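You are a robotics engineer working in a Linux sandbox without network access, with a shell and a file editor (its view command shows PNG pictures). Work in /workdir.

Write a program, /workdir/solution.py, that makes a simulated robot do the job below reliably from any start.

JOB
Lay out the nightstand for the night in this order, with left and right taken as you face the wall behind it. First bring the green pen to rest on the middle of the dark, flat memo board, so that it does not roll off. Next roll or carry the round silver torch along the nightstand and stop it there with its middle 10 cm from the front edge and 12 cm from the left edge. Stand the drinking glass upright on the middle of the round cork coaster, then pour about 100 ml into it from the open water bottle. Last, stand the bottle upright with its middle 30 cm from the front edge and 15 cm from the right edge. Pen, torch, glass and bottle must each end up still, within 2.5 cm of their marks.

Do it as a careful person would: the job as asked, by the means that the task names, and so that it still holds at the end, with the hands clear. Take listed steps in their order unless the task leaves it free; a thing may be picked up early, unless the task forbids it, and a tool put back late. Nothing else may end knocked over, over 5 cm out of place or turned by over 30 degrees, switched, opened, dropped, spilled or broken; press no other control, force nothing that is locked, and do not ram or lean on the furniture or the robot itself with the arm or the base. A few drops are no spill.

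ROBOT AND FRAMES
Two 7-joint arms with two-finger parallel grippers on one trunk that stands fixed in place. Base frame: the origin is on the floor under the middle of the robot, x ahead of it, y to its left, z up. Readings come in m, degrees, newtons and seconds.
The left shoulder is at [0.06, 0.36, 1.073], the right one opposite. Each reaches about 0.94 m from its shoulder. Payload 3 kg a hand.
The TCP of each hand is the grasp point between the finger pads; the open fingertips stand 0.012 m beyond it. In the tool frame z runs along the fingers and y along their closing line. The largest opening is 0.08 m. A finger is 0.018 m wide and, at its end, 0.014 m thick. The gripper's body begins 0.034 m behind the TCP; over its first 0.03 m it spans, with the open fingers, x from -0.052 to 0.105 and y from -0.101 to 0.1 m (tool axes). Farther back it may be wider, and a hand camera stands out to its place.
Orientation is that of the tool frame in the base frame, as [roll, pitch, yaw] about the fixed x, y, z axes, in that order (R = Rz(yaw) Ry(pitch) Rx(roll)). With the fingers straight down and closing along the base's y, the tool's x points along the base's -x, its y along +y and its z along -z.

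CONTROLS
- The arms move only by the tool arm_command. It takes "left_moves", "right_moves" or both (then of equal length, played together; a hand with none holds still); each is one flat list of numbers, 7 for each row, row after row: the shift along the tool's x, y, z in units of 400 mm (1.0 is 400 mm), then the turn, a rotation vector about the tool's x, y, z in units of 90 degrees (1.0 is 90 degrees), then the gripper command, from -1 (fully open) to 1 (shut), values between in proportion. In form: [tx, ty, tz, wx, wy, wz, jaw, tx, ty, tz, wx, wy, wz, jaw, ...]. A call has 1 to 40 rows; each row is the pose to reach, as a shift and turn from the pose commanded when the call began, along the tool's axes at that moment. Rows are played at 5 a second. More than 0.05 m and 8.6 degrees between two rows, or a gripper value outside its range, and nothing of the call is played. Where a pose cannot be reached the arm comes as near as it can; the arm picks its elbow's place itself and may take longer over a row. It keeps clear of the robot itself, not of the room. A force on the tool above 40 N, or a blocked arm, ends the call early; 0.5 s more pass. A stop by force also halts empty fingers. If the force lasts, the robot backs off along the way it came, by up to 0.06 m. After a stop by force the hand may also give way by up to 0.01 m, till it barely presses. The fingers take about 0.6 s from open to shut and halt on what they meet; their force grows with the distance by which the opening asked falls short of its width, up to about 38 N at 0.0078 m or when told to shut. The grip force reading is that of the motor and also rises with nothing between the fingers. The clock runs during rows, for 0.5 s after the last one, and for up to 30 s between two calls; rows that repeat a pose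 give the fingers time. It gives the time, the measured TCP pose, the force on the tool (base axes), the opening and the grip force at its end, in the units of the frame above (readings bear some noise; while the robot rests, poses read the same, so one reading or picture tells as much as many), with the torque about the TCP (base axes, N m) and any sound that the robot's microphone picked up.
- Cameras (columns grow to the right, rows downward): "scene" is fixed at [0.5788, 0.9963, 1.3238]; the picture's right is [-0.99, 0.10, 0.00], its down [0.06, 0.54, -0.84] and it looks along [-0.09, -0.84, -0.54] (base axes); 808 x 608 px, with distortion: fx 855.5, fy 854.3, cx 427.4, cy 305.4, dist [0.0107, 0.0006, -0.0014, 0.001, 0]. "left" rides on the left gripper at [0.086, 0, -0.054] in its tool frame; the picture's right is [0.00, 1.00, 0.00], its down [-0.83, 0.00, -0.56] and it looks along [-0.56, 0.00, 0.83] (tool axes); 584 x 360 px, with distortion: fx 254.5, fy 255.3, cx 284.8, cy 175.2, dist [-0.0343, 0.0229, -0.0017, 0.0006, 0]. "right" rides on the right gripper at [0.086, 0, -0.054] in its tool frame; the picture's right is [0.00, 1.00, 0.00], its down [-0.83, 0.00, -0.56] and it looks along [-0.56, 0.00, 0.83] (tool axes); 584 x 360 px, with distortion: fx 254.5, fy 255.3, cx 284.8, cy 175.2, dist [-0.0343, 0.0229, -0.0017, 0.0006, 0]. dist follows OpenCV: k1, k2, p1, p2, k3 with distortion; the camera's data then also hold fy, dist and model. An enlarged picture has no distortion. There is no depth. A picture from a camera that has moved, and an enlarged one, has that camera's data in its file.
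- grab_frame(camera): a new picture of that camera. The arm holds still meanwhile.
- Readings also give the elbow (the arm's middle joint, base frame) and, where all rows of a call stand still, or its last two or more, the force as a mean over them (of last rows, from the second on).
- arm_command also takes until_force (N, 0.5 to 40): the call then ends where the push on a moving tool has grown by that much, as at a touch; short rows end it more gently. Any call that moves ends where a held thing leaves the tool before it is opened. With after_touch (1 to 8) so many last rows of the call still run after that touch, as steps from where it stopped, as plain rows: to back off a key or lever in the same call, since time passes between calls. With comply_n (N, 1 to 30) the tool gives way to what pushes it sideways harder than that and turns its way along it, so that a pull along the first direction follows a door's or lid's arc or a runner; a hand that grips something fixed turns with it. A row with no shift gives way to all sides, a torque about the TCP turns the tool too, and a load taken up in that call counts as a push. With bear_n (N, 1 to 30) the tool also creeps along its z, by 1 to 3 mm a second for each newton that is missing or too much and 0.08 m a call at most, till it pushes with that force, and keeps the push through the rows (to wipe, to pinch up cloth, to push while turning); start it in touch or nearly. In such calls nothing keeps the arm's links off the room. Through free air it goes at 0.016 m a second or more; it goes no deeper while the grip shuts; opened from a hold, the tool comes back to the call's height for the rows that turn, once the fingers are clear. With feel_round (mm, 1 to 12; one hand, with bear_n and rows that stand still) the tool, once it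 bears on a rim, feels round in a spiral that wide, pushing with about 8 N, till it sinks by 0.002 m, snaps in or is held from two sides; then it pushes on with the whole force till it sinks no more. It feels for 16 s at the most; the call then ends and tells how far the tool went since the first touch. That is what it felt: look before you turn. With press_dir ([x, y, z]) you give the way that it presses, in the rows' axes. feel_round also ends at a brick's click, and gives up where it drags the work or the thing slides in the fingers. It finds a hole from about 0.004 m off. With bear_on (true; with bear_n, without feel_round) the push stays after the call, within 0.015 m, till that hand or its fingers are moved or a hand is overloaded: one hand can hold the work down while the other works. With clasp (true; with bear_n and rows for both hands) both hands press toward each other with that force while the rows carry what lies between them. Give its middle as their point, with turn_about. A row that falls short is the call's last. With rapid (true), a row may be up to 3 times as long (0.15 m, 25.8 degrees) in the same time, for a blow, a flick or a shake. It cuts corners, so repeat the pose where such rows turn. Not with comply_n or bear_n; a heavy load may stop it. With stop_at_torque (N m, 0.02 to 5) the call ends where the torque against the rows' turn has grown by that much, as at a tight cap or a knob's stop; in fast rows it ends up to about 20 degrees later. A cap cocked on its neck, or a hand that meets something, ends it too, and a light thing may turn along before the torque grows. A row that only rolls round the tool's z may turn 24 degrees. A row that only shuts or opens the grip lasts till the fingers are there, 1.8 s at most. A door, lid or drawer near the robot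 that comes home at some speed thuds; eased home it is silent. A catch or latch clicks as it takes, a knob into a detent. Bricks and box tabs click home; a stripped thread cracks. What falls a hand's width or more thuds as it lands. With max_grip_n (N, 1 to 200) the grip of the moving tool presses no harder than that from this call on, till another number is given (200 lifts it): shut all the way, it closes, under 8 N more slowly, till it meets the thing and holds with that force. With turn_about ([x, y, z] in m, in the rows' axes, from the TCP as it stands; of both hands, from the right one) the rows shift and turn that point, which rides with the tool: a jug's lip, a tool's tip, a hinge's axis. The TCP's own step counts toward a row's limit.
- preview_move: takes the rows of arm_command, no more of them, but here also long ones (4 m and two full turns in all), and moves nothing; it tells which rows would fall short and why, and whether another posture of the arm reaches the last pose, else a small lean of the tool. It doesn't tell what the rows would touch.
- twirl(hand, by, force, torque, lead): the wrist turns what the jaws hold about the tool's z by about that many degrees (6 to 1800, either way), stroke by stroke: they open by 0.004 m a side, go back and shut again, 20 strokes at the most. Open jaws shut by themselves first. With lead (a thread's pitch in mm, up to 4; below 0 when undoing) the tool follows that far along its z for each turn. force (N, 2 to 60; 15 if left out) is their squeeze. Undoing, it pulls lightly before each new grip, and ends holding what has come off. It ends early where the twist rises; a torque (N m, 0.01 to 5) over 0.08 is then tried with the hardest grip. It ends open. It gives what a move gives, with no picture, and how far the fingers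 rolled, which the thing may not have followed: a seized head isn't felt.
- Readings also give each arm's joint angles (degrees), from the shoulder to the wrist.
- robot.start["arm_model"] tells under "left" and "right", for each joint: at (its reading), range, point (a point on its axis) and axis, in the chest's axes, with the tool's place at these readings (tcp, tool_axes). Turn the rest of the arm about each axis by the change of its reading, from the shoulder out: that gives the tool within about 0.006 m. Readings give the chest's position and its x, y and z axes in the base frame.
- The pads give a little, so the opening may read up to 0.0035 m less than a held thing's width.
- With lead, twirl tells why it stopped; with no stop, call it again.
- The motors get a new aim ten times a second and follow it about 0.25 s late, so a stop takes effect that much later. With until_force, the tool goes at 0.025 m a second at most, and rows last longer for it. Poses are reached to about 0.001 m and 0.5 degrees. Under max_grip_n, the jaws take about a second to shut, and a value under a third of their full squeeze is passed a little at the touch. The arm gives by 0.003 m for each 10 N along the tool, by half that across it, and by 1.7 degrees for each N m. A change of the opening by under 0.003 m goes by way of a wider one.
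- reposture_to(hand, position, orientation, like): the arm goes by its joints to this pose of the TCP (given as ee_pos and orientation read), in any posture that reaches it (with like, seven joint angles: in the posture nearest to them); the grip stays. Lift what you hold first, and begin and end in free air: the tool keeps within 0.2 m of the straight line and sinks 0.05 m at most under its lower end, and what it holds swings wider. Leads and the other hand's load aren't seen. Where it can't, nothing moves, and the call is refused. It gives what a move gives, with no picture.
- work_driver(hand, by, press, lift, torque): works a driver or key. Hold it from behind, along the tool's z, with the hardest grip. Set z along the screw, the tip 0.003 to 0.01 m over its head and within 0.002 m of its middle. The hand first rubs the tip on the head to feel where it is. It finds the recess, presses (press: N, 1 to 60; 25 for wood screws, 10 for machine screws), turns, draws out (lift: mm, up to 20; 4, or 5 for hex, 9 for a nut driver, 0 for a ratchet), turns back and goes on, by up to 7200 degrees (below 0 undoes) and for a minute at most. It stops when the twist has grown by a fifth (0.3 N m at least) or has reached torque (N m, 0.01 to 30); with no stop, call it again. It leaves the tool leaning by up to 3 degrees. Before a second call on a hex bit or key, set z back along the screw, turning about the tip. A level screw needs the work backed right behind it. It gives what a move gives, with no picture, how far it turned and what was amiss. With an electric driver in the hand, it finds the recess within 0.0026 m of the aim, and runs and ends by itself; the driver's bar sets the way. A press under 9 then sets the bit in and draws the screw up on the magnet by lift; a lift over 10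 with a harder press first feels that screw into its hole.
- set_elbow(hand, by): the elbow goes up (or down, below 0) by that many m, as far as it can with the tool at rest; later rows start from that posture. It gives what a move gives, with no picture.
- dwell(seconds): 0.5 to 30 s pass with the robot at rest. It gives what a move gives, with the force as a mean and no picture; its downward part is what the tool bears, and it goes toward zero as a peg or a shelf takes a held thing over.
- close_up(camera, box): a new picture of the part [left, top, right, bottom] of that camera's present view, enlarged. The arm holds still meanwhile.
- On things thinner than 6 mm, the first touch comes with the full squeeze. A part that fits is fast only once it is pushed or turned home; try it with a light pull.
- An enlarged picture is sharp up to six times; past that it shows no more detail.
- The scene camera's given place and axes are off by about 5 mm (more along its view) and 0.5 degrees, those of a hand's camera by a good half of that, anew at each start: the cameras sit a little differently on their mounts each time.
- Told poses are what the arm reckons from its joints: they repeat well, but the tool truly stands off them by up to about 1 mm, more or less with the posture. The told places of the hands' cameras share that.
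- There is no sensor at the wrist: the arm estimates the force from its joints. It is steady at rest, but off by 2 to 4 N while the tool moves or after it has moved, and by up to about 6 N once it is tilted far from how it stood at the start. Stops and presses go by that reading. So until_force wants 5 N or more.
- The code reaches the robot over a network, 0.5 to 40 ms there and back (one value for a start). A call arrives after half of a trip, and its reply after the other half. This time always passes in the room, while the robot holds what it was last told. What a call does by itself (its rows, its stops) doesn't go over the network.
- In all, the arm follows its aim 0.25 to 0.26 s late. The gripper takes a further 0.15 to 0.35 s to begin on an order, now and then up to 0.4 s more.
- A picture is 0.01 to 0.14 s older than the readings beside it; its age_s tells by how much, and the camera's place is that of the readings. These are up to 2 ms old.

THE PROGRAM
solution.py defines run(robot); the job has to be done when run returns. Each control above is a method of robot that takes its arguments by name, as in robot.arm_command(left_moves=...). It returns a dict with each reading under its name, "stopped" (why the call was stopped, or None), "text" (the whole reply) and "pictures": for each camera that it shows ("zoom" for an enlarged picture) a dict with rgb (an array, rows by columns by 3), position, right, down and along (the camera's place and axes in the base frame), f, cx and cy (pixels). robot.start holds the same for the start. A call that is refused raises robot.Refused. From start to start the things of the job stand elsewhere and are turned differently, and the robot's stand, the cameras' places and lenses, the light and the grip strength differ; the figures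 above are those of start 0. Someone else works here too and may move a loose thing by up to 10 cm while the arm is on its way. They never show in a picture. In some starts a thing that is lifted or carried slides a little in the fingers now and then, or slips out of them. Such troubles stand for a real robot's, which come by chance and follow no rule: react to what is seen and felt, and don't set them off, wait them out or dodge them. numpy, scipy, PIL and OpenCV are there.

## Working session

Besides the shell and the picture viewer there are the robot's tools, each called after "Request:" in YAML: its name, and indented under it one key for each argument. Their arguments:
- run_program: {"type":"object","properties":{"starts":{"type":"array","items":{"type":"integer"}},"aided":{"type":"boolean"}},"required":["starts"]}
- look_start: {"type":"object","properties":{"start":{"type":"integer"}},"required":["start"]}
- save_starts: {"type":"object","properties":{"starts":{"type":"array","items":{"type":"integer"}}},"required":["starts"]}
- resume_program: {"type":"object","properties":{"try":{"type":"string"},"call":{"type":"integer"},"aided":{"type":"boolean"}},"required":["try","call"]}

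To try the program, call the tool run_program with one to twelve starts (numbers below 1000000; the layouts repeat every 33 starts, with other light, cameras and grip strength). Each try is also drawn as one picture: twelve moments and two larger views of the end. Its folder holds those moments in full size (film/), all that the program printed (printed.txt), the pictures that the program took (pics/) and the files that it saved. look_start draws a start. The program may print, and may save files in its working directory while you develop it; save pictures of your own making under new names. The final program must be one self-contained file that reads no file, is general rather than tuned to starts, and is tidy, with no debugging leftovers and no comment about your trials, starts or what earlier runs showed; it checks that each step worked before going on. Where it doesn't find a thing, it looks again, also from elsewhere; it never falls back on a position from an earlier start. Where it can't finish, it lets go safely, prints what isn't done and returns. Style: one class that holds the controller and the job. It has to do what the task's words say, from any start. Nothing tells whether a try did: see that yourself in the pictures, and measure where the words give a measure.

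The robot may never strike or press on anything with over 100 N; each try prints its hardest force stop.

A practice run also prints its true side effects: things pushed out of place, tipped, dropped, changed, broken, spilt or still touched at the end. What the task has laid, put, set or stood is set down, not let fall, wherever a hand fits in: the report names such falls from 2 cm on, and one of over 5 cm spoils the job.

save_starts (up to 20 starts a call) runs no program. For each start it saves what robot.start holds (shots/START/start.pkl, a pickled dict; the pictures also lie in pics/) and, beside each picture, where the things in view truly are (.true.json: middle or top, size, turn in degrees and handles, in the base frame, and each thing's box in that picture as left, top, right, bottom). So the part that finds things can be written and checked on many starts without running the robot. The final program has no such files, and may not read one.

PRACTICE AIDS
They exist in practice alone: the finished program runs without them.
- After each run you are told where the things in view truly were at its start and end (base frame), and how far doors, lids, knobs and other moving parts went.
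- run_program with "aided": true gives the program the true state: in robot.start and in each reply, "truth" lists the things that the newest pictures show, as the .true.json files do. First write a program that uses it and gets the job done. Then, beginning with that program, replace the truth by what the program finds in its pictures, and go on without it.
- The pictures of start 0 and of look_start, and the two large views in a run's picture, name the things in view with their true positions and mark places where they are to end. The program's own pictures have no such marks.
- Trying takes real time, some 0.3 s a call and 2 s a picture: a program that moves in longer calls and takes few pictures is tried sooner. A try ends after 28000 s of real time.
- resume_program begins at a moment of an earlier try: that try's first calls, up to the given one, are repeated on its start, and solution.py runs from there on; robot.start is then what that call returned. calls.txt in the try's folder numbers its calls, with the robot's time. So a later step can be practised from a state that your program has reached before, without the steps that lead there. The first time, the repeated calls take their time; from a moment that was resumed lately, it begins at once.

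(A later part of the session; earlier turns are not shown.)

```bash
cd /workdir && cat dev/parts/10_geom.py dev/parts/20_plan.py
```

```text
    # ---------------------------------------------------------------- poses and kinematics

    @staticmethod
    def rotation(pose):
        pose = np.asarray(pose, float)
        flat = np.radians(pose.reshape(-1, 7))
        zero = np.zeros(len(flat))
        turn = (Rotation.from_rotvec(np.c_[zero, zero, flat[:, 3]]) * Rotation.from_rotvec(np.c_[flat[:, 5:], zero])
                * Rotation.from_rotvec(np.c_[zero, -flat[:, 4], zero]))
        return (turn.as_matrix() * [-1, 1, -1]).reshape(*pose.shape[:-1], 3, 3)

    @staticmethod
    def shifted(pose, by):
        pose = np.array(pose, float)
        pose[..., :3] += by
        return pose

    @staticmethod
    def spun(vectors, degrees):
        """Vectors turned about the upright axis."""
        vectors, cos, sin = np.asarray(vectors, float), np.cos(np.radians(degrees)), np.sin(np.radians(degrees))
        x, y, z = np.moveaxis(vectors, -1, 0)
        return np.stack(np.broadcast_arrays(cos * x - sin * y, sin * x + cos * y, z), -1)

    @staticmethod
    def sampled(waypoints, step, turn):
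        """Paths (..., waypoint, 7) filled in so that no step is longer than given."""
        waypoints = np.asarray(waypoints, float)
        rows = [waypoints[..., :1, :]]
        for k in range(waypoints.shape[-2] - 1):
            start = waypoints[..., k:k + 1, :]
            change = waypoints[..., k + 1:k + 2, :] - start
            count = int(np.ceil(max(np.linalg.norm(change[..., :3], axis=-1).max() / step,
                                    np.linalg.norm(change[..., 3:], axis=-1).max() / turn, 1)))
            rows.append(start + change * np.arange(1, count + 1)[:, None] / count)
        return np.concatenate(rows, -2)

    def measured(self, hand):
        turn = Rotation.from_euler('xyz', self.state[hand + '_orientation'], degrees=True)
        return np.array(self.state[hand + '_ee_pos']), turn.as_matrix()

    def joints(self, hand):
        return np.radians(self.state[hand + '_joint angles'])

    def read_pose(self, hand):
        place, turn = self.measured(hand)
        heading, lean, pitch = Rotation.from_matrix(turn * [-1, 1, -1]).as_euler('ZXY', degrees=True)
        return np.r_[place, heading, -pitch, lean, 0]

    def read_chain(self, hand):
        model, chest = self.robot.start['arm_model'][hand], np.array(self.robot.start['chest position'])
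        axes = np.array(model['axis']) / np.linalg.norm(model['axis'], axis=1)[:, None]
        return dict(at=np.radians(model['at']), range=np.radians(model['range']), points=model['point'] + chest,
                    axes=axes, cross=np.array([np.cross(np.eye(3), axis) for axis in axes]), tcp=model['tcp'] + chest,
                    tool=Rotation.from_matrix(np.transpose(model['tool_axes'])).as_matrix())

    def forward(self, hand, angles):
        """Tool place and axes, and each joint's point and axis, for a batch of postures."""
        chain = self.chains[hand]
        turn, shift = np.tile(np.eye(3), (len(angles), 1, 1)), np.zeros((len(angles), 3))
        points, axes = np.empty((2, len(angles), 7, 3))
        for j, cross in enumerate(chain['cross']):
            points[:, j], axes[:, j] = turn @ chain['points'][j] + shift, turn @ chain['axes'][j]
            angle = (angles[:, j] - chain['at'][j])[:, None, None]
            turn = turn @ (np.eye(3) + np.sin(angle) * cross + (1 - np.cos(angle)) * (cross @ cross))
            shift = points[:, j] - turn @ chain['points'][j]
        return turn @ chain['tcp'] + shift, turn @ chain['tool'], points, axes

    def trace(self, hand, paths):
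        """Follows paths from the present posture. Gives each one's ease (degrees left to the nearest joint limit,
        stretched elbow or wrist flip; below zero it cannot be followed) and the arm's spheres along it."""
        low, high = self.chains[hand]['range'].T.copy()
        low[3] = np.radians(40)
        angles = np.tile(self.joints(hand), (len(paths), 1))
        turns, ease, spheres = self.rotation(paths), np.full(len(paths), 30.0), []
        for k in range(paths.shape[1]):
            before = angles
            for _ in range(3):
                place, turn, points, axes = self.forward(hand, angles)
                jacobian = np.concatenate([np.cross(axes, place[:, None] - points), axes], 2)
                error = np.c_[paths[:, k, :3] - place,
                              Rotation.from_matrix(turns[:, k] @ turn.transpose(0, 2, 1)).as_rotvec()]
                normal = jacobian.transpose(0, 2, 1) @ jacobian + 1e-4 * np.eye(6)
                angles = angles + (jacobian @ np.linalg.solve(normal, error[..., None]))[..., 0]
            if k:
                spare = np.degrees(np.minimum(angles - low, high - angles).min(1))
                ease = np.minimum.reduce([ease, spare, 45 - np.degrees(np.abs(angles - before).max(1))])
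                ease[np.linalg.norm(error[:, :3], axis=1) > 0.003] = -30
            spheres.append(self.arm_spheres(points, axes))
        return ease, np.stack(spheres, 1)

    # ---------------------------------------------------------------- shapes and clearance

    @staticmethod
    def arm_spheres(points, axes):
        """Wrist, forearm and elbow as spheres (x, y, z, radius)."""
        along, aside, radius = np.array([[0, 0, 0.2, 0.4, 0.6, 0.8, 1], [0, 0.08, 0.07, 0.045, 0, 0, 0],
                                         [0.06, 0.055, 0.055, 0.06, 0.075, 0.08, 0.08]])[..., None]
        centres = points[:, 5:6] + along * (points[:, 3:4] - points[:, 5:6]) + aside * axes[:, 5:6]
        return np.concatenate([centres, np.broadcast_to(radius, (len(points), 7, 1))], 2)

    @staticmethod
    def finger_spheres(opening):
        return np.array([(x, side * (opening / 2 + out * thick), z, 0) for x, side, out, (z, thick) in product(
            (-0.009, 0.009), (-1, 1), (0, 1), ((0.012, 0.014), (-0.009, 0.0145), (-0.022, 0.021), (-0.034, 0.0265)))])

    @staticmethod
    def hand_spheres():
        """The hand without its fingers, in the tool frame: palm, the box on its back, camera, mount and wrist."""
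        outline = ((0.007, -0.035), (0.02, -0.035), (0.023, -0.047), (0.026, -0.06), (0.03, -0.08), (0.032, -0.1))
        palm = [(side * x, y, z, 0) for side, (x, z), y in product((-1, 1), outline, np.linspace(-0.1, 0.1, 15))]
        box = product((-0.052, -0.035), (-0.016, 0, 0.016), (-0.044, -0.066, -0.088), (0,))
        camera = [(CAMERA[0] - 0.56 * a - 0.83 * b, y, CAMERA[2] + 0.83 * a - 0.56 * b, 0)
                  for a, b, y in product(*[(-0.0135, 0.0135)] * 3)]
        rest = [(*CAMERA, 0.0135), (0.068, 0, -0.07, 0.009), (0.05, 0, -0.085, 0.009),
                (0, 0, -0.13, 0.046), (0, 0, -0.175, 0.05), (0, 0, -0.225, 0.052),
                (0, 0.06, -0.125, 0.03), (0, -0.06, -0.125, 0.03)]
        return np.array(palm + list(box) + camera + rest)

    @staticmethod
    def axis_frame(name, thing):
        """Origin of a round thing's profile and its axes, the last of them along its length."""
        cos, sin = np.cos(np.radians(thing[3])), np.sin(np.radians(thing[3]))
        if name in LYING:
            return thing[:3] + [0, 0, LYING[name]], np.array([[-sin, cos, 0], [0, 0, 1], [cos, sin, -SAG[name]]])
        return thing[:3], np.eye(3)

    def surface(self, name, thing, around=12):
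        """Points on the skin of a round thing."""
        places, radii = PROFILES[name]
        along = np.linspace(places[0], places[-1], 10)[:, None]
        angle, radius = np.arange(around) * 2 * np.pi / around, np.interp(along, places, radii)
        local = np.stack(np.broadcast_arrays(radius * np.cos(angle), radius * np.sin(angle), along), -1)
        origin, axes = self.axis_frame(name, thing)
        return origin + local.reshape(-1, 3) @ axes

    def distance(self, name, thing, points):
        """About how far points lie outside a round thing."""
        (places, radii), (origin, axes) = PROFILES[name], self.axis_frame(name, thing)
        x, y, along = np.moveaxis((points - origin) @ axes.T, -1, 0)
        return np.maximum.reduce([np.hypot(x, y) - np.interp(along, places, radii),
                                  along - places[-1], places[0] - along])

    def overhang(self, name, points):
        """How far points lie beside the board or the coaster, seen from above."""
        local = self.spun(points - self.things[name][:3], -self.things[name][3])[..., :2]
        if name == 'board':
            return (np.abs(local) - np.divide(BOARD, 2)).max(-1)
        return np.linalg.norm(local, axis=-1) - PROFILES[name][1][0]

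    @staticmethod
    def top(name):
        return TOP + THICKNESS[name]

    @staticmethod
    def block_distance(block, points):
        low, high, faces = block
        gaps = [np.maximum(low[k] - points[..., k], points[..., k] - high[k]) for k in range(3)]
        gaps += [(points - point) @ (normal / np.linalg.norm(normal)) for normal, point in faces]
        return np.maximum.reduce(gaps)

    def obstacles(self, skip):
        """Distance functions of everything in the room but the things named."""
        def flat(gap):
            return np.where(gap < 0.0004, gap, gap + ROOMY)    # flat tops may be skimmed

        def support(name):
            return lambda p: flat(np.maximum(self.overhang(name, p) - 0.003, p[..., 2] - self.top(name)))

        found = [lambda p, block=block: self.block_distance(block, p - self.origin) for block in FURNITURE]
        found += [partial(self.block_distance, STAND), lambda p: flat(p[..., 2] - TOP)]
        for name in set(self.things) - set(skip):
            found.append(support(name) if name in THICKNESS else partial(self.distance, name, self.things[name]))
        return found

    def clearance(self, poses, spheres, obstacles):
        """The least gap, up to ROOMY, between spheres that ride on the tool and the obstacles, for each pose."""
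        flat = np.reshape(poses, (-1, 7))
        turns, least = self.rotation(flat), np.full(len(flat), ROOMY)
        cell = np.unique(np.floor(spheres[:, :3] / 0.07 + 0.5), axis=0, return_inverse=True)[1].ravel()
        for group in (spheres[cell == k] for k in range(cell.max() + 1)):
            middle = group[:, :3].mean(0)
            reach = 1.2 * (np.linalg.norm(group[:, :3] - middle, axis=1) + group[:, 3]).max()
            centres = flat[:, :3] + turns @ middle
            for gap in obstacles:
                near = np.flatnonzero(gap(centres) - reach < ROOMY)
                if len(near):
                    points = flat[near, None, :3] + group[:, :3] @ turns[near].transpose(0, 2, 1)
                    least[near] = np.minimum(least[near], (gap(points) - group[:, 3]).min(1))
        return least.reshape(np.shape(poses)[:-1])

    def tool_spheres(self, opening):
        return np.vstack([self.hand_spheres(), self.finger_spheres(opening)])

    def eased_obstacles(self, name):
        """The obstacles to a thing itself: what it already stands close to counts as farther off."""
        skin = self.surface(name, self.things[name]) + (0, 0, 0.004)
        return [lambda p, gap=gap, ease=max(0.013 - gap(skin).min(), 0): gap(p) + ease
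                for gap in self.obstacles({name})]

    def arm_clearance(self, hand, paths, spheres, obstacles):
        """The least gap of the arm to the obstacles, and of arm and hand to the other arm, for each path."""
        least = np.min([(gap(spheres[..., :3]) - spheres[..., 3]).min((1, 2)) for gap in obstacles], 0)
        place, turn, points, axes = self.forward(OTHER[hand], self.joints(OTHER[hand])[None])
        bulk = np.array([(0, -0.055, -0.06, 0.075), (0, 0.055, -0.06, 0.075), (0.06, 0, -0.06, 0.05),
                         (0, 0, -0.19, 0.07)])
        theirs = np.r_[self.arm_spheres(points, axes)[0], np.c_[place + bulk[:, :3] @ turn[0].T, bulk[:, 3]]]
        centres = paths[..., None, :3] + bulk[:, :3] @ np.swapaxes(self.rotation(paths), -1, -2)
        ours = np.concatenate([centres, spheres[..., :3]], 2)
        radii = np.r_[bulk[:, 3], spheres[0, 0, :, 3]]
        for sphere in theirs:
            gaps = np.linalg.norm(ours - sphere[:3], axis=-1) - radii - sphere[3]
            least = np.minimum(least, gaps.min((1, 2)) - 0.015)
        return np.minimum(least, ROOMY)

    # ---------------------------------------------------------------- planning

    @staticmethod
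    def tightness(gap, least=GRAZE):
        cost = 12 * (1 - np.minimum(gap, ROOMY) / ROOMY) ** 3 + LAST_RESORT * (gap < SAFE)
        return np.where(gap < least, np.inf, cost)

    def best_of(self, hand, options, costs, bodies, checked=slice(None), least=GRAZE):
        """Of ways given by waypoints, the cheapest that the arm can follow and whose checked part leaves room for
        the bodies (each its spheres and their obstacles). Gives its cost and its index, or None for that."""
        def room(poses):
            return np.min([self.clearance(poses, *body).min(1) for body in bodies], 0)

        best, order = (np.inf, None), np.flatnonzero(np.isfinite(costs))
        if not len(order):
            return best
        bounds = np.full(len(costs), np.inf)
        bounds[order] = costs[order] + self.tightness(room(options[order][:, checked]), least)
        order = np.argsort(bounds)[:min(np.isfinite(bounds).sum(), 1200)]
        for batch in (order[k:k + 60] for k in range(0, len(order), 60)):
            if bounds[batch[0]] >= best[0] - 0.1:
                break
            gap = room(self.sampled(options[batch][:, checked], 0.012, 6))
            fine = costs[batch] + self.tightness(gap, least) < best[0]
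            if not fine.any():
                continue
            batch, paths = batch[fine], self.sampled(options[batch[fine]], 0.06, 12)
            ease, arm = self.trace(hand, paths)
            gap = np.minimum(gap[fine], self.arm_clearance(hand, paths, arm, bodies[0][1]))
            scores = costs[batch] + self.tightness(gap, least) + self.strain(ease)
            if scores.min() < best[0]:
                best = scores.min(), batch[scores.argmin()]
        return best

    @staticmethod
    def strain(ease):
        return np.where(ease < 3, np.inf, 3 * (np.maximum(15 - ease, 0) / 12) ** 2)

    def ways(self, start, ends):
        """A few ways of the empty hand to each of some poses, straight or through free air, and their lengths."""
        start, ends = np.broadcast_arrays(start, ends)
        options = [np.stack([start, start, ends, ends], 1)]
        for height, keep in ((0.82, 1), (0.86, 0), (0.86, 0.6)):
            vias = np.stack([start, ends], 1)
            vias[..., 0] = np.minimum(vias[..., 0], self.origin[0] + (0.25 if keep == 1 else 0.15))
            vias[..., 2] = np.maximum(vias[..., 2], height)
            vias[..., 4:] *= keep
            options.append(np.concatenate([start[:, None], vias, ends[:, None]], 1))
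        options = np.stack(options, 1)
        steps = np.diff(options, axis=2)
        lengths = np.maximum(np.linalg.norm(steps[..., :3], axis=-1), np.linalg.norm(steps[..., 3:], axis=-1) / 200)
        return options, lengths.sum(2)

    def way_in(self, grasps):
        """For grasp poses: the pose to look from, the pose just above, and the grasp."""
        above = self.shifted(grasps, (0, 0, 0.025))
        return np.stack([self.shifted(above, -0.06 * self.rotation(grasps)[..., 2]), above, grasps], -2)

    def grasps(self, hand, name, grip):
        """The poses in which a hand could hold a thing, and how awkward each is."""
        thing, (low, high), (kind, opening), rows = self.things[name], HEADINGS[hand], grip, []
        lengthwise = [thing[3] + flip for flip in range(-360, 361, 180) if low <= thing[3] + flip <= high]
        around, level = np.arange(low, high + 1, 10), np.arange(138, 241, 6) * (1 if hand == 'right' else -1)
        if kind in ('pen', 'fence'):
            askew = (0,) if kind == 'pen' else (-15, 15, -30, 30) if opening < 0.04 else (-45, 45)
            for heading, along, pitch, lean, skew in product(lengthwise, np.arange(-3, 3) * 0.015,
                                                             (0, -12, 12, -24, -35), (0, -4, 4), askew):
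                tilt, bank = np.radians([abs(pitch), abs(lean)])
                height = 0.0008 + 0.012 * np.cos(tilt) + 0.009 * np.sin(tilt) + (opening / 2 + 0.014) * np.sin(bank)
                rows.append([*self.spun([along, 0, height], thing[3]), heading + skew, pitch, lean, 0,
                             (along / 0.024) ** 2 + (pitch / 25) ** 2 + (lean / 3.5) ** 2 + (skew / 45) ** 2])
        elif kind == 'torch':
            for heading, along, raised, pitch, lean in product(lengthwise, (0.021, 0.034), (0, 0.005),
                                                               (0, -12, 12, -24, -35), (0, -6, 6, -12, 12)):
                height = 0.017 + raised + abs(lean) / 6000
                rows.append([*self.spun([along, 0, height], thing[3]), heading, pitch, lean, 0,
                             (along - 0.021) * 60 + raised * 600 + (pitch / 30) ** 2 + (lean / 15) ** 2])
        elif kind == 'rim':
            for heading, side, pitch in product(around, (-1, 1), (0, -15, 15, -28, 28, -38, 38)):
                rows.append([*self.spun([0, side * 0.0377, 0.083], heading), heading, pitch, -2.5 * side, 0,
                             (pitch / 28) ** 2])
        elif kind == 'neck':
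            for heading, pitch in [*product(around, (0, -15, 15, -30, 30, -45, 42)), *product(level, (-58, -70, -78))]:
                rows.append([*self.spun([0.002 * (pitch < -50), 0, 0.16], heading), heading, pitch, 0, 0,
                             (pitch / 40) ** 2])
        else:
            for heading, dip in product(level, (20, 26, 32)):
                rows.append([*self.spun([0.003, 0, 0.099], heading), heading, dip - 90, 0, 0, (dip / 30) ** 2])
        rows = np.array(rows)
        return self.shifted(rows[:, :7], thing[:3]), rows[:, 7]

    def mark(self, name):
        """Where a thing is to end: the middle of its foot."""
        if name in MARKS:
            return self.origin + [*MARKS[name], TOP]
        return np.r_[self.things[RESTS_ON[name]][:2], self.top(RESTS_ON[name])]

    def targets(self, name, purpose):
        """Places to set a thing down as [x, y, z, turn], and how unwelcome each is."""
        thing = self.things[name]
        if purpose == 'back':
            return np.r_[thing[:3], 0][None], np.zeros(1)
        if purpose == 'mark':
            turns = np.arange(-120, 121, 15.0)
            costs = (turns / 120) ** 2
            if name in LYING:
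                lengthwise = 90 + (self.things['board'][3] if name == 'pen' else 0)
                turns = np.clip(turns[2:-2] + (lengthwise - thing[3] + 90) % 180 - 90, -135, 135)
                costs = (turns / 120) ** 2 + 3 * np.sin(np.radians(thing[3] + turns - lengthwise)) ** 2
            return np.c_[np.tile(self.mark(name), (len(turns), 1)), turns], costs
        behind = name == 'bottle' and self.miss('glass') < 0.03
        handy = self.origin + ((0.24, -0.15, TOP) if behind else (0.075, -0.045, TOP))
        if purpose == 'drag':
            spots = thing[:3] + self.spun(np.outer((-0.085, -0.06, -0.035, 0.035, 0.06, 0.085), (0, 1, 0)), thing[3])
            turns, costs = (0,), np.abs(spots - handy)[:, 0] * 40
            costs[spots[:, 0] < self.origin[0] + 0.06] = np.inf
        else:
            spots = self.origin + list(product(np.arange(0.06, 0.33, 0.03), np.arange(-0.18, 0.19, 0.03), (TOP,)))
            turns, costs = (0, -45, 45, -90, 90), np.linalg.norm(spots - handy, axis=1) * 20
            costs[np.linalg.norm(spots - self.mark(name), axis=1) < 0.05] = np.inf
            costs[np.linalg.norm(spots - thing[:3], axis=1) < 0.05] = np.inf
        skins = spots[:, None] + self.surface(name, thing) - thing[:3] + (0, 0, 0.004)
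        costs = costs + self.tightness(np.min([gap(skins).min(1) for gap in self.eased_obstacles(name)], 0), 0.008)
        costs = costs + self.hindrance(name, skins)
        chosen = [k for k in np.argsort(costs)[:8] if np.isfinite(costs[k])]
        return (np.array([[*spots[k], turn] for k in chosen for turn in turns]).reshape(-1, 4),
                np.array([costs[k] + (turn / 120) ** 2 for k in chosen for turn in turns]))

    def hindrance(self, name, skins):
        """How much a thing, put aside so, would stand in the way of those that go to their marks before it."""
        costs = np.zeros(len(skins))
        for other in set(STEPS[:STEPS.index(name)]) & set(GRIPS) & set(self.open_steps()):
            lane = np.linspace(self.things[other][:2], self.mark(other)[:2], 12)
            gaps = np.linalg.norm(skins[..., None, :2] - lane, axis=-1).min((1, 2))
            costs += 150 * np.maximum(0.08 - gaps, 0)
        return costs

    def placings(self, name, grasps, grip, purpose):
        """For each grasp and target: the hand's pose at the target, and its cost with the room that is left there."""
        thing, (targets, costs) = self.things[name], self.targets(name, purpose)
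        poses = np.repeat(grasps[:, None], len(targets), 1)
        poses[..., :3] = targets[:, :3] + self.spun(grasps[:, None, :3] - thing[:3], targets[:, 3])
        poses[..., 3] += targets[:, 3]
        gap = self.clearance(self.way_in(poses), self.tool_spheres(grip[1]), self.obstacles({name})).min(-1)
        skins = np.array([self.surface(name, target + [0, 0, 0.004, thing[3]]) for target in targets])
        room = np.min([distance(skins).min(1) for distance in self.eased_obstacles(name)], 0)
        return poses, costs + self.tightness(gap) + self.tightness(room, SAFE) / 2

    def plan_grasp(self, hand, name, grip, purpose):
        """The best way for a hand to take a thing so that it can also set it down: cost, way there, way in."""
        grasps, costs = self.grasps(hand, name, grip)
        tool, entries = self.tool_spheres(grip[1]), self.sampled(self.way_in(grasps), 0.03, 10)
        costs = costs + self.tightness(self.clearance(entries, tool, self.obstacles({name})).min(1))
        chosen = [k for k in np.argsort(costs)[:160] if np.isfinite(costs[k])]
        if not chosen or not len(self.targets(name, purpose)[0]):
            return np.inf, None, None
        grasps, costs, entries = grasps[chosen], costs[chosen], self.way_in(grasps[chosen])
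        places, place_costs = self.placings(name, grasps, grip, purpose)
        ways, lengths = self.ways(self.pose[hand], entries[:, 0])
        ranked = np.argsort(place_costs, 1)[:, :4]
        g, w, p = np.indices((len(grasps), ways.shape[1], ranked.shape[1])).reshape(3, -1)
        p = ranked[g, p]
        options = np.concatenate([ways[g, w], entries[g, 2:], self.way_in(places[g, p])[:, ::-2]], 1)
        costs = costs[g] + place_costs[g, p] + lengths[g, w] + (lengths[g, 0] > 0.04)
        cost, k = self.best_of(hand, options, costs, [(self.tool_spheres(WIDE), self.obstacles(()))], slice(4))
        return (cost, None, None) if k is None else (cost, ways[g[k], w[k]], entries[g[k]])

    def plan_fetch(self, name, hands, aim):
        """The best plan for a thing, if any: straight to its mark if that goes well, else to a handier place first."""
        choices, best = [], None
        for (kind, opening, extra), hand in product(GRIPS[name], hands):
            pours = (aim, kind, hand) == ('pour', 'body', 'right')
            if aim == 'mark' or pours:
                choices.append((extra, hand, (kind, opening), 'drag' if kind == 'fence' else 'mark', pours))
            if kind != 'fence':
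                detour = 6 + 4 * self.detours[name] * (not pours)
                choices.append((extra + detour, hand, (kind, opening), 'aside', pours))
        for extra, hand, grip, purpose, pours in sorted(choices):
            if not best or extra < best.cost - 2:
                cost, way, entry = self.plan_grasp(hand, name, grip, purpose)
                if cost + extra < (best.cost if best else np.inf):
                    best = Plan(cost + extra, name, hand, grip, purpose, pours, way, entry)
        if best: print(f'  plan {name}: {best[2:5]} cost {best[0]:.1f} pose', np.round(best.entry[2] - np.r_[self.things[name][:3], 0, 0, 0, 0], 3).tolist())  # DEV
        return best

    def loaded_bodies(self, hand):
        """The hand and the thing that it holds, each as spheres in the tool frame with what they must keep off."""
        name, grasp = self.held
        skin = (self.surface(name, self.things[name]) - grasp[:3]) @ self.rotation(grasp)
        return [(self.tool_spheres(self.state[hand + '_gripper_width']), self.obstacles({name})),
                (np.c_[skin, np.zeros(len(skin))], self.eased_obstacles(name))]

    def plan_carry(self, hand, ends, costs, tails):
        """A low and roomy way of the held thing to above one of the end poses, from which its tail can follow."""
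        name, grasp = self.held
        start, level = self.pose[hand], grasp[2] - self.things[name][2] + self.top('board')
        grid = np.array(list(product(np.arange(0.04, 0.37, 0.04), np.arange(-0.2, 0.21, 0.04), (0,))))
        brink = np.r_[0, 0, 0, 40 * np.maximum(0.08 - grid[:, 0], 0)]
        grid += self.origin + start[:3] * (1, 1, 0) - self.foot(hand)[:3] * (1, 1, 0)
        least = LEAST_RISE[name] + DROOP * (name in LYING) * np.linalg.norm(grasp[:2] - self.things[name][:2])
        options, prices, picks = [], [], []
        for k, rise in product(np.argsort(costs)[:4], np.add(least, (0, 0.014, 0.028, 0.06, 0.1))):
            first, last = start.copy(), ends[k].copy()
            first[2] = last[2] = level + rise
            places = np.r_[[first[:3], (first + last)[:3] / 2, last[:3]], grid + (0, 0, level + rise)]
            out, back = (np.linalg.norm(places - end[:3], axis=1) for end in (first, last))
            for n in np.flatnonzero(out + back < out[2] + 0.2):
                for share in (0, 1) if n in (0, 2) else (out[n] / (out[n] + back[n] + 1e-6),):
                    via = np.r_[places[n], (first + share * (last - first))[3:]]
                    options.append([start, first, via, last, *tails[k]])
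                    prices.append(costs[k] + 400 * rise + 6 * (out[n] + back[n]) + brink[n] + 0.2 * (n != 1))
                    picks.append(k)
        options = np.array(options)
        cost, best = self.best_of(hand, options, np.array(prices), self.loaded_bodies(hand), slice(1, 4))
        if best is not None: print(f'  carry {name}: cost {cost:.1f} rise {options[best, 1, 2] - level:.3f} turn {options[best, 3, 3] - grasp[3]:.0f}')  # DEV
        return None if best is None else (options[best, :4], picks[best])

    def foot(self, hand):
        """Where the held thing is now, while the hand has only been turned about the upright."""
        name, grasp = self.held
        thing, turn = self.things[name], self.pose[hand][3] - grasp[3]
        return np.r_[self.pose[hand][:3] + self.spun(thing[:3] - grasp[:3], turn), thing[3] + turn]
```

```bash
cd /workdir && cat dev/parts/42_see.py; cat dev/lg.py dev/calls.py dev/ends.py
```

```text
    # ---------------------------------------------------------------- pictures and edges

    def read_picture(self, hand, picture):
        """A picture's camera and its cues: maps that drop by one or more across a clear edge of their kind of thing."""
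        rgb = picture['rgb'].astype(np.float32)
        if hand not in self.white:
            self.white[hand] = np.median(rgb[rgb.min(2) >= np.percentile(rgb.min(2), 75)], 0)    # the bedding
        red, green, blue = np.moveaxis(cv2.GaussianBlur(rgb, (0, 0), 0.7) / self.white[hand] + 0.03, -1, 0)
        cues = {'light': green / 0.3, 'dark': -np.log(green) / 0.6,
                'grey': np.minimum(blue / red, 0.95) / 0.3,
                'silver': np.minimum(blue / red, 0.9) / 0.5 + np.log(np.minimum(green, 0.6)),
                'slate': np.minimum(blue / red, 1.15) * np.clip((0.95 - green) / 0.35, 0, 1) / 0.5,
                'green': np.clip(green / np.maximum(red, blue) - 1, 0, 1) / 0.25,
                'cork': np.clip(green - blue, 0, 0.35) * np.clip((red / green - 1.18) / 0.1, 0, 1) / 0.12,
                'wood': np.minimum(red / green, 2) / 0.5,
                'water': blue / green}
        return dict(self.read_camera(picture), hand=hand, cues=cues)

    def view(self, hand, points=None, margin=0.0):
        """A new picture of a hand's camera, enlarged to the given points and a margin round them."""
        camera = self.camera(hand)
        low, high = np.zeros(2), np.array(camera['rgb'].shape[1::-1])
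        if points is not None:
            pixels = self.project(self.read_camera(camera), points)[0]
            pad = margin * np.ptp(pixels, axis=0).max()
            low, high = np.clip(pixels.min(0) - pad, 0, high - 40), np.clip(pixels.max(0) + pad, 40, high)
        picture = self.robot.close_up(camera=hand, box=np.r_[low, high].astype(int).tolist())['pictures']['zoom']
        return self.mounted(self.read_picture(hand, picture), self.mounts[hand])

    @staticmethod
    def read_camera(picture):
        return dict(axes=np.array([picture['right'], picture['down'], picture['along']]), f=picture['f'],
                    place=np.array(picture['position']), centre=np.array([picture['cx'], picture['cy']]))

    @staticmethod
    def mounted(view, mount):
        """A view whose camera is shifted and turned along its own axes."""
        return dict(view, place=view['place'] + mount[:3] @ view['axes'],
                    axes=Rotation.from_rotvec(mount[3:]).as_matrix() @ view['axes'])

    @staticmethod
    def project(view, points):
        """Pixels of points, and how many pixels a metre spans there."""
        local = (points - view['place']) @ view['axes'].T
        scale = view['f'] / np.maximum(local[..., 2:], 0.01)
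        return local[..., :2] * scale + view['centre'], scale

    @staticmethod
    def sample(view, cue, pixels):
        return map_coordinates(view['cues'][cue], [pixels[..., 1], pixels[..., 0]], order=1, cval=np.nan)

    @staticmethod
    def lines(ends, count):
        ends = np.asarray(ends, float)
        return ends[..., :1, :] + np.diff(ends, axis=-2) * (np.arange(count)[:, None] + 0.5) / count

    def outlines(self, name, things, eye, count):
        """What the eye sees of a batch of things: for each part its cue and its curves (thing, curve, point, 3)."""
        yaws, feet = things[:, 3, None, None], things[:, None, None, :3] + [0, 0, LYING.get(name, 0)]
        eye = self.spun(eye - feet, -yaws)
        if name == 'board':
            corners = np.array([(1, -1, 0), (1, 1, 0), (-1, 1, 0), (-1, -1, 0), (1, -1, 0)]) * np.r_[BOARD, 0] / 2
            sides = self.lines(np.stack([corners[:-1], corners[1:]], 1), count)
            hidden = ((eye - sides) * sides.mean(1, keepdims=True)).sum(-1, keepdims=True) < 0
            return [('slate', feet + self.spun(sides + hidden * [0, 0, THICKNESS[name]], yaws))]
        roll = int(name in LYING)
        x, y, height = np.moveaxis(np.roll(eye[:, 0], -roll, -1), -1, 0)
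        bearing, steps, parts = np.arctan2(y, x), (np.arange(count) + 0.5) / count, []
        for cue, (places, radii), ends in PARTS[name]:
            along = places[0] + steps * (places[-1] - places[0])
            radius = np.interp(along, places, radii)
            half = np.arccos(np.clip((radius + np.gradient(radius, along) * (height - along)) / np.hypot(x, y), -1, 1))
            curves = [(along, radius, bearing + half), (along, radius, bearing - half)]
            for end, outward in np.array([(0, -1), (-1, 1)])[np.flatnonzero(ends)]:
                facing = outward * (height - places[end]) > 0
                span = np.where(facing, np.pi - half[:, [end]], half[:, [end]])
                curves.append((places[end], radii[end], bearing + np.pi * facing + span * (2 * steps - 1)))
            local = np.stack([np.stack(np.broadcast_arrays(r * np.cos(angle), r * np.sin(angle), s), -1)
                              for s, r, angle in curves], 1)
            local[..., 1] -= SAG.get(name, 0) * local[..., 2]
            parts.append((cue, feet + self.spun(np.roll(local, roll, -1), yaws)))
        return parts

    def edges(self, view, curves):
        """For the points of a part's curves: pixels, outward normals, weights and pixels a metre."""
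        pixels, scale = self.project(view, curves)
        normals = np.gradient(pixels, axis=-2)[..., ::-1] * (1, -1)
        lengths = np.linalg.norm(normals, axis=-1, keepdims=True) + 1e-9
        outward = (normals * (pixels - pixels.mean((-3, -2), keepdims=True))).sum((-2, -1), keepdims=True)
        weights = np.minimum(lengths[..., 0] * curves.shape[-2] / 12, 1)
        return pixels, normals * np.sign(outward) / lengths, weights, scale

    def agreement(self, sights, reach, outside=1):
        """The share of the outlines (each a view, a cue and curves) that shows as an edge within reach, less the
        share that shows the wrong way round. What lies outside the pictures counts with the given weight."""
        total = weight = 0
        for view, cue, curves in sights:
            pixels, normals, weights, scale = self.edges(view, curves)
            step = normals * np.maximum(reach * scale, 1.5)
            drop = self.sample(view, cue, pixels - step) - self.sample(view, cue, pixels + step)
            total = total + (np.nan_to_num(drop).clip(-1, 1) * weights).sum((-2, -1))
            weight = weight + (np.where(np.isnan(drop), outside, 1) * weights).sum((-2, -1))
        return total / weight

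    def fit(self, sights, guess, spread, reaches):
        """Refines numbers, known to within a spread, so that the outlines they give lie on the pictures' edges."""
        def misfit(change):
            gaps = [((self.project(view, curves)[0] - pixels) * normals).sum(-1).ravel()
                    for (view, _, curves), (pixels, normals) in zip(sights(guess + change * spread), targets)]
            return np.r_[np.concatenate(gaps), change]

        change = np.zeros(len(guess))
        for reach in reaches:
            targets = []
            for view, cue, curves in sights(guess + change * spread):
                pixels, normals, weights, scale = self.edges(view, curves)
                offsets = np.maximum(reach * scale, 2) * np.linspace(-1, 1, 21)
                across = pixels[..., None, :] + normals[..., None, :] * offsets[..., None]
                inner, outer = (self.sample(view, cue, across + side * normals[..., None, :]) for side in (-1, 1))
                drop = np.nan_to_num(inner - outer).clip(0) * np.hanning(27)[3:-3] ** 0.5
                peak = drop ** 6 + 1e-12
                found = (peak * offsets).sum(-1, keepdims=True) / peak.sum(-1, keepdims=True)
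                trust = weights * np.clip(2 * drop.max(-1) - 0.3, 0, 1)
                targets.append((pixels + normals * found, normals * trust[..., None] * 0.7))
            change = least_squares(misfit, change, loss='soft_l1', f_scale=0.7, max_nfev=12, xtol=1e-3).x
        return guess + change * spread

    # ---------------------------------------------------------------- finding things

    def room_sights(self, views, origin, count):
        return [(view, cue, self.lines(edges, count) + origin[..., None, None, :]) for view in views
                for cue, edges in (('wood', TOP_EDGES), ('light', PLATE_EDGES))]

    def pad_sights(self, view, tool):
        place, turn = tool
        return [(view, 'dark', place + (self.lines(PAD_EDGES, 8) * (1, side, 1)) @ turn.T) for side in (-1, 1)]

    def calibrate(self, views, tools):
        """Finds the nightstand and how each camera truly sits on its hand; tells how well the pictures agree."""
        def sights(numbers):
            seen = [self.mounted(view, mount) for view, mount in zip(views, numbers[2:].reshape(-1, 6))]
            return (self.room_sights(seen, np.r_[numbers[:2], 0], 20)
                    + [sight for view, tool in zip(seen, tools) for sight in self.pad_sights(view, tool)])

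        shifts = np.array(list(product(np.arange(-0.011, 0.012, 0.001), repeat=3)))
        guess = []
        for view, tool in zip(views, tools):
            moved = [(view, cue, curves - (shifts @ view['axes'])[:, None, None])
                     for _, cue, curves in self.pad_sights(view, tool)]
            guess += [*shifts[np.argmax(self.agreement(moved, 0.001) - 300 * (shifts ** 2).sum(1))], 0, 0, 0]
        seen = [self.mounted(view, mount) for view, mount in zip(views, np.reshape(guess, (-1, 6)))]
        origins = self.origin + list(product(np.arange(-0.12, 0.121, 0.004), np.arange(-0.14, 0.141, 0.004), (0,)))
        origin = origins[self.agreement(self.room_sights(seen, origins, 10), 0.006).argmax()]
        spread = np.r_[0.02, 0.02, np.tile(np.repeat([0.004, 0.006], 3), len(views))]
        numbers = self.fit(sights, np.r_[origin[:2], guess], spread, (0.008, 0.004, 0.002, 0.002))
        self.origin = np.r_[numbers[:2], 0]
        self.mounts.update(zip([view['hand'] for view in views], numbers[2:].reshape(-1, 6)))
        return self.agreement(sights(numbers), 0.002)

    def resting(self, name, places):
        """Things at these places (x, y, yaw), each with its foot on what lies there."""
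        things = np.insert(np.reshape(places, (-1, 3)).astype(float), 2, TOP, 1)
        for support in set(THICKNESS) & set(self.things) - {name} if name not in THICKNESS else ():
            things[self.overhang(support, things[:, :3]) < 0, 2] = self.top(support)
        return things

    def sights(self, name, things, views, count):
        return [(view, *part) for view in views for part in self.outlines(name, things, view['place'], count)]

    def refine(self, name, thing, views, spread=0.01):
        """A thing's pose fitted to the pictures, and how well they agree with it."""
        def sights(place):
            return self.sights(name, np.insert(place, 2, thing[2])[None], views, 12)

        place = self.fit(sights, thing[[0, 1, 3]], np.array([spread, spread, 5]), (0.005, 0.003, 0.002))
        return np.insert(place, 2, thing[2]), self.agreement(sights(place), 0.0025, 0.25)[0]

    def promising(self, name, views, spots):
        """The spots where a thing's cue shows most, and more than it does beside them."""
        cue, inner, outer = ('slate', 0.03, 0.075) if name == 'board' else (PARTS[name][0][0], 0, 1.7 * LYING[name])
        middles = self.resting(name, np.c_[spots, np.zeros(len(spots))])[:, None, :3] + (0, 0, LYING.get(name, 0))
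        rings = self.spun(np.outer((inner, outer), (1, 0, 0))[:, None, None], np.arange(0, 360, 45))
        within, beside = sum(np.nan_to_num(self.sample(view, cue, self.project(view, middles + rings)[0]))
                             for view in views)
        return spots[np.argsort(np.sort(beside)[:, :3].mean(1) / 2 - within.mean(1))[:1500]]

    def search(self, name, views, spots, yaws):
        """The few poses of a thing, near these spots and yaws, that the pictures agree with best, and how well."""
        spots, yaws = (self.promising(name, views, spots), yaws) if name in ('board', *LYING) else (spots, [0])
        things = self.resting(name, [(*spot, yaw) for spot in spots for yaw in yaws])
        scores = np.concatenate([self.agreement(self.sights(name, things[k:k + 4000], views, 5), 0.004)
                                 for k in range(0, len(things), 4000)])
        found = []
        for _ in range(3):
            thing = things[scores.argmax()]
            found.append(self.refine(name, thing, views))
            apart = things - thing
            scores[(np.hypot(apart[:, 0], apart[:, 1]) < 0.015) & (np.abs(apart[:, 3]) < 40)] = -1
        return found

    @staticmethod
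    def same_place(name, thing, other, within=0.01):
        period = 180 if name == 'board' else 360
        turn = abs((thing[3] - other[3] + period / 2) % period - period / 2) if name in ('board', *LYING) else 0
        return np.linalg.norm((thing - other)[:2]) < within and turn < 15

    def likeliest(self, name, views, spots, yaws, before):
        """A thing's best pose, whether the pictures bear it out, and whether it is the one seen before."""
        found = self.search(name, views, spots, yaws) + ([] if before is None else [self.refine(name, before, views)])
        ranked = []
        for thing, agreement in found:
            again = before is not None and self.same_place(name, thing, before)
            ranked.append((agreement > (SURE_AGAIN if again else SURE), agreement + 0.08 * again, again, thing))
        sure, agreement, again, thing = max(ranked, key=lambda each: each[:2])
        self.note(name, thing, agreement - 0.08 * again, again, 'far' if len(views) > 1 else 'near')  # DEV
        return thing, sure, again

    def find_nightstand(self):
        """Takes the hands to their stations over the nightstand; tells whether it was found."""
        for _ in range(4):
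            before, self.mounts = self.origin, {hand: np.zeros(6) for hand in HANDS}
            for hand in HANDS:
                self.move(hand, self.watch(hand))
                self.postures[hand] = list(self.state[hand + '_joint angles'])
            agreement = self.calibrate([self.view(hand) for hand in HANDS], [self.measured(hand) for hand in HANDS])
            print('  calib', np.round(self.origin, 4), np.round(agreement, 2))  # DEV
            if np.linalg.norm(self.origin - before) < 0.015 and agreement > 0.4:
                return True
        return False

    def survey(self):
        """Finds each thing with both hands' cameras, and looks from elsewhere for those that stay in doubt."""
        corners = self.origin + np.array([(-0.02, -0.3, TOP), (-0.02, 0.3, TOP), (0.41, -0.28, TOP), (0.3, 0.25, TOP),
                                          (0.4, -0.15, 0.73), (0.4, 0.07, 0.73)])
        spots = self.origin[:2] + list(product(np.arange(0, DEPTH, 0.004), np.arange(-WIDTH / 2, WIDTH / 2, 0.004)))
        self.unseen, guesses = list(THINGS), dict(self.things)
        for station in range(len(STATIONS)):
            for hand in HANDS if station else ():
                self.travel(hand, self.watch(hand, station))
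            views = [self.view(hand, corners) for hand in HANDS]
            for name in list(self.unseen):
                yaws = np.arange(0, 180 if name == 'board' else 360, 7.5)
                guesses[name], sure, _ = self.likeliest(name, views, spots, yaws, guesses.get(name))
                if sure:
                    self.things[name] = guesses[name]
                    self.unseen.remove(name)
            if not self.unseen:
                break
        for hand in HANDS if station else ():
            self.withdraw(hand)

    def look_closely(self, hand, name):
        """Checks a thing from near by and follows it if it has shifted; tells whether it is known where it is."""
        known, grid = self.things[name], np.array(list(product(np.arange(-0.04, 0.041, 0.004), repeat=2)))
        yaws = known[3] + np.arange(-30, 31, 7.5)
        thing, sure, again = self.likeliest(name, [self.view(hand)], known[:2] + grid, yaws, known)
        if sure:
            known = np.r_[known[:3], thing[3]]
            self.things[name] = (thing + known) / 2 if again else thing
            return True
        return self.found_again(name)

    def still_there(self, hand, name):
        """A quick look on the way in: whether a thing has stayed where it was."""
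        thing, agreement = self.refine(name, self.things[name], [self.view(hand)], 0.003)
        self.note(name, thing, agreement, self.same_place(name, thing, self.things[name]), 'still')  # DEV
        if agreement > STILL_THERE[name] and self.same_place(name, thing, self.things[name], 0.02):
            return True
        return self.found_again(name)

    def found_again(self, name):
        """Notes that a thing did not show at its place; tells whether a survey has since borne that place out."""
        doubted, self.doubted[name] = self.doubted.get(name), self.things[name]
        return doubted is not None and self.same_place(name, self.things[name], doubted, 0.006)

"""compact digest of logs"""
import sys,re,glob
full='-v' in sys.argv
for pat in [a for a in sys.argv[1:] if a!='-v']:
  for run in sorted(glob.glob(f'/workdir/runs/{pat}*')):
    print('##',run.split('/')[-1]); out='';far=''
    for l in open(run+'/log.txt'):
        l=l.strip(); w=l.split()
        if not w: continue
        if w[0]=='see':
            e=list(map(float,w[4:7])); q=int(w[8]); s='%s%s %.0f,%.0f,%.0f q%d%s'%(w[2][:3],'' if w[3]=='T' else '~',*e,q,'' if w[9]=='again' else '*'); s=s.replace('-0,','0,').replace('-0 ','0 ')
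            odd=max(abs(e[0]),abs(e[1]))>(4 if w[3]=='T' else 7) or abs(e[2])>5 or q<(55 if w[1]=='far' else 50)
            if w[1]=='far':
                if full or odd: far+=' ['+s+(' #'+w[-1] if odd else '')+']'
            elif w[1]=='still': out+=' s%d'%q+('(%.0f,%.0f,%.0f #%s)'%(*e,w[-1]) if max(abs(e[0]),abs(e[1]))>5 else '')
            else: out+=' N('+s+(' #'+w[-1] if odd else '')+')'
        elif w[0].startswith('t='):
            print(out+far); out=w[0]+' '+(w[2].strip("[],'") or 'END'); far=''
        elif w[0]=='plan':
            m=re.match(r"plan (\w+): (\(.*\)) cost ([\d.]+) pose (.*)",l); p=eval(m[4]); h,g,pu=eval(m[2])
            s=f" {h[0].upper()}{g[0] if m[1]=='bottle' else ''}{'n' if g[1] in(0.018,0.042) or g==('neck',0.044) else ''}{'/'+m[1]+'-'+pu if pu!='mark' else ''}{float(m[3]):.0f}"
            if full: s+=f" h{p[3]:.0f} p{p[4]:.0f}"
            out+=s
        elif w[0]=='carry':
            m=re.match(r"carry \w+: cost ([\d.]+) rise ([\d.]+)",l); out+=f" c{float(m[1]):.0f}"+(f"^{float(m[2])*1000:.0f}" if float(m[2])>(0.027 if "bottle" in l or "glass" in l else 0.016) else '')
        elif w[0]=='grip': out+=' g%.1f'%(float(w[2])*1000)
        elif w[0]=='low': out+=' low'+w[2]
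        elif w[0]=='home': pass
        elif w[0]=='reposture': out+=' RP' if l.endswith('None') and not full else ' {'+l+'}'
        elif w[0]=='stop': out+=' T' if 'TOUCH' in l else ' STOP<'+l[5:].replace('stopped in ','')[:130]+'>'
        elif w[0]=='eased': out+=' e%.0f/%.1f'%(float(w[-1])*1000,float(w[1])*1000) if w[1][0]!='[' else ' e%.0f'%(float(w[-1])*1000)
        elif w[0]=='water': out+=' w%s/%d/%d'%(w[1],float(w[3])*1000,float(w[5])*1000)
        elif w[0]=='tilt': out+='@'+w[1]
        elif w[0]=='inhand':
            v=eval(l[l.index('['):l.index(']')+1]); s=' ih'+re.sub(r'\.0| ','',str(v)).replace('-0','0')
            if ' ih' not in out or max(abs(a-b) for a,b in zip(v,ih))>2: out+=s; ih=v
        elif w[0]=='collar': out+=' C'+re.sub(r'\.0| ','',l[l.index('['):l.index(']')+1]).replace('-0','0')+w[-5][1:]
        elif w[0]=='calib': out+=' cal'+w[-1]
        elif l.startswith('pour plan'): out+=' P'+re.sub(r'np.int64|[() ]','',l[9:]).replace('gap0.0','g').replace('ease','e')
        else: out+=' {'+l+'}'
    print(out+far)
"""digest of unaided runs from calls.txt and the zoom pictures' sizes"""
import sys,glob,re
for pat in sys.argv[1:]:
  for run in sorted(glob.glob(f'/workdir/runs/{pat}*')):
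    c=[l.split() for l in open(run+'/calls.txt')]; s=''.join({'arm_command':'a','close_up':'c','dwell':'d','reposture_to':'r'}.get(x[3],'?') for x in c)
    goes=[m for m in re.finditer('cc+',s)]
    parts=[]
    for a,b in zip(goes,goes[1:]):
        seg=s[a.end():b.start()]; parts.append('%d%s'%(len(seg),'P%d'%((seg.count('d')-1)//2) if 'd' in seg else ''))
    print(run[-9:],c[-1][1],'s',' '.join(parts),'|',open(run+'/printed.txt').read().strip())
"""montage of the last water picture and the last film frame of runs"""
import sys,glob,cv2,json,re,numpy as np
ims=[]
for pat in sys.argv[1:]:
  for run in sorted(glob.glob(f'/workdir/runs/{pat}*')):
    c=[l.split()[3] for l in open(run+'/calls.txt')]; z=sorted(glob.glob(run+'/pics/*_zoom.png'))
    k=max([i for i,x in enumerate(c) if x=='dwell'] or [0]); n=c[:k+1].count('close_up')
    w=cv2.imread(z[min(n,len(z)-1)]); h,wd=w.shape[:2]; w=w[:,max(wd//2-h//2+20,0):wd//2+h//2-20][::-1,::-1]
    f=cv2.imread(sorted(glob.glob(run+'/film/*.png'))[-1])[60:380,110:470]
    im=np.hstack([cv2.resize(f,(270,240)),cv2.resize(w,(210,240))]); im=(255*(im/255.)**0.65).astype(np.uint8)
    cv2.putText(im,run.split('start')[1],(4,16),0,0.55,(0,255,255),2); ims.append(im)
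while len(ims)%3: ims.append(ims[0]*0)
cv2.imwrite('/workdir/dev/m1.png',np.vstack([np.hstack(ims[k:k+3]) for k in range(0,len(ims),3)]))
```

```bash
cd /workdir && R=runs/028_start314; ls $R $R/film; grep -n -A14 't=92' $R/log.txt | cut -c1-260; grep -n -B3 -A16 't=121' $R/log.txt | cut -c1-200; sed -n 40,62p $R/calls.txt | cut -c1-200
```

```text
runs/028_start314:
calls.txt
film
film.png
log.txt
p001_find_nightstand_left.pkl
p002_find_nightstand_right.pkl
p003_find_nightstand_left.pkl
p004_find_nightstand_right.pkl
p005_survey_left.pkl
p006_survey_right.pkl
p007_near_pen_left.pkl
p008_still_pen_left.pkl
p009_still_pen_left.pkl
p010_still_pen_left.pkl
p011_survey_left.pkl
p012_survey_right.pkl
p013_survey_left.pkl
p014_survey_right.pkl
p015_near_pen_left.pkl
p016_still_pen_left.pkl
p017_still_pen_left.pkl
p018_still_pen_left.pkl
p019_near_board_left.pkl
p020_set_down_left.pkl
p021_survey_left.pkl
p022_survey_right.pkl
p023_near_torch_left.pkl
p024_still_torch_left.pkl
p025_still_torch_left.pkl
p026_still_torch_left.pkl
p027_survey_left.pkl
p028_survey_right.pkl
p029_near_torch_left.pkl
p030_still_torch_left.pkl
p031_still_torch_left.pkl
p032_still_torch_left.pkl
p033_set_down_left.pkl
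p034_survey_left.pkl
p035_survey_right.pkl
p036_near_glass_left.pkl
p037_still_glass_left.pkl
p038_still_glass_left.pkl
p039_still_glass_left.pkl
p040_near_coaster_left.pkl
p041_set_down_left.pkl
p042_survey_left.pkl
p043_survey_right.pkl
p044_near_bottle_left.pkl
p045_still_bottle_left.pkl
p046_still_bottle_left.pkl
p047_still_bottle_left.pkl
p048_set_down_left.pkl
p049_survey_left.pkl
p050_survey_right.pkl
p051_near_bottle_right.pkl
p052_still_bottle_right.pkl
p053_still_bottle_right.pkl
p054_still_bottle_right.pkl
p055_near_glass_left.pkl
p056_slide_right.pkl
p057_slide_right.pkl
p058_slide_right.pkl
p059_slide_right.pkl
p060_slide_right.pkl
p061_water_left.pkl
p062_slide_right.pkl
p063_water_left.pkl
p064_slide_right.pkl
p065_water_left.pkl
p066_slide_right.pkl
p067_water_left.pkl
p068_water_left.pkl
p069_slide_right.pkl
p070_set_down_right.pkl
p071_survey_left.pkl
p072_survey_right.pkl
pics
printed.txt
solution.py

runs/028_start314/film:
00_0s.png
01_25s.png
02_42s.png
03_66s.png
04_83s.png
05_111s.png
06_133s.png
07_166s.png
08_203s.png
09_244s.png
10_289s.png
11_340s.png
53:t=92 open: ['torch', 'glass', 'pour', 'bottle']
54-  plan torch: ('left', ('torch', 0.052), 'mark') cost 2.4 pose [-0.0, 0.021, 0.018, -89.123, 0.0, 6.0, 0.0]
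55-  see near torch T -1 -1 1 q 88 again pic 23
56-  plan torch: ('left', ('torch', 0.052), 'mark') cost 1.0 pose [-0.0, 0.021, 0.018, -89.181, 0.0, 6.0, 0.0]
57-  see still torch T -0 -3 1 q 87 again pic 24
58-  see still torch T -1 -4 1 q 70 again pic 25
59-  see still torch T -1 -4 1 q 65 again pic 26
60-  grip torch 0.0291 29.6
61-  carry torch: cost 7.3 rise 0.014 turn 29
62-  stop left stopped in row 6 (left hand): the force on the tool passed its limit at 40 N (the readings are from after the  [ 0.009  -0.0702  0.0041] [0.1, 0.4, 1.7]
63-  home left [-4.0, -12.0, -4.0, 144.0, 22.0, 56.0, -32.0]
64-  see far board T -1 0 -0 q 82 again pic 28
65-  see far coaster T -1 1 0 q 83 again pic 28
66-  see far pen T 1 1 -1 q 50 again pic 28
67-  see far torch T -4 1 2 q 89 new pic 28
67-  see far torch T -4 1 2 q 89 new pic 28
68-  see far bottle T -1 1 0 q 96 again pic 28
69-  see far glass T -1 2 0 q 90 again pic 28
70:t=121 open: ['torch', 'glass', 'pour', 'bottle']
71-  plan torch: ('left', ('torch', 0.052), 'mark') cost 2.3 pose [-0.003, 0.021, 0.018, -82.788, 0.0, 6.0, 0.0]
72-  see near torch T -2 -1 2 q 90 again pic 29
73-  plan torch: ('left', ('torch', 0.052), 'mark') cost 0.9 pose [-0.003, 0.021, 0.018, -82.831, 0.0, 6.0, 0.0]
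74-  see still torch T -2 -1 2 q 89 again pic 30
75-  see still torch T -3 -3 2 q 76 again pic 31
76-  see still torch T -3 -4 2 q 81 again pic 32
77-  grip torch 0.0291 29.9
78-  carry torch: cost 7.0 rise 0.014 turn 23
79-  inhand torch [-22.0, 2.0, -4.0] tilt 37
80-  low torch -10
81-  stop left stopped in row 13 (left hand): TOUCH [ 0.0002 -0.001   0.004 ] [0.7, 0.6, 0.0]
82-  eased 0.0291 [0.8, 0.2, -0.7] 0.0011
83-  home left [-11.0, -12.0, 2.0, 144.0, 24.0, 57.0, -34.0]
84-  see far board T -1 0 -0 q 80 again pic 35
85-  see far coaster T -1 1 0 q 81 again pic 35
86-  see far pen T 2 1 -2 q 53 again pic 35
40 71.7 s arm_command
41 71.7 s close_up
42 73.3 s arm_command
43 73.3 s close_up
44 75.2 s arm_command
45 75.2 s close_up
46 77.8 s arm_command
47 79.1 s arm_command
48 80.4 s arm_command
49 80.4 s close_up
50 80.6 s close_up
51 83.0 s arm_command
52 83.7 s arm_command
53 85.2 s arm_command
54 87.5 s arm_command
55 91.5 s arm_command
56 91.5 s close_up
57 91.5 s close_up
58 104.0 s arm_command
59 104.1 s close_up
60 105.6 s arm_command
61 107.6 s arm_command
62 107.6 s close_up
```

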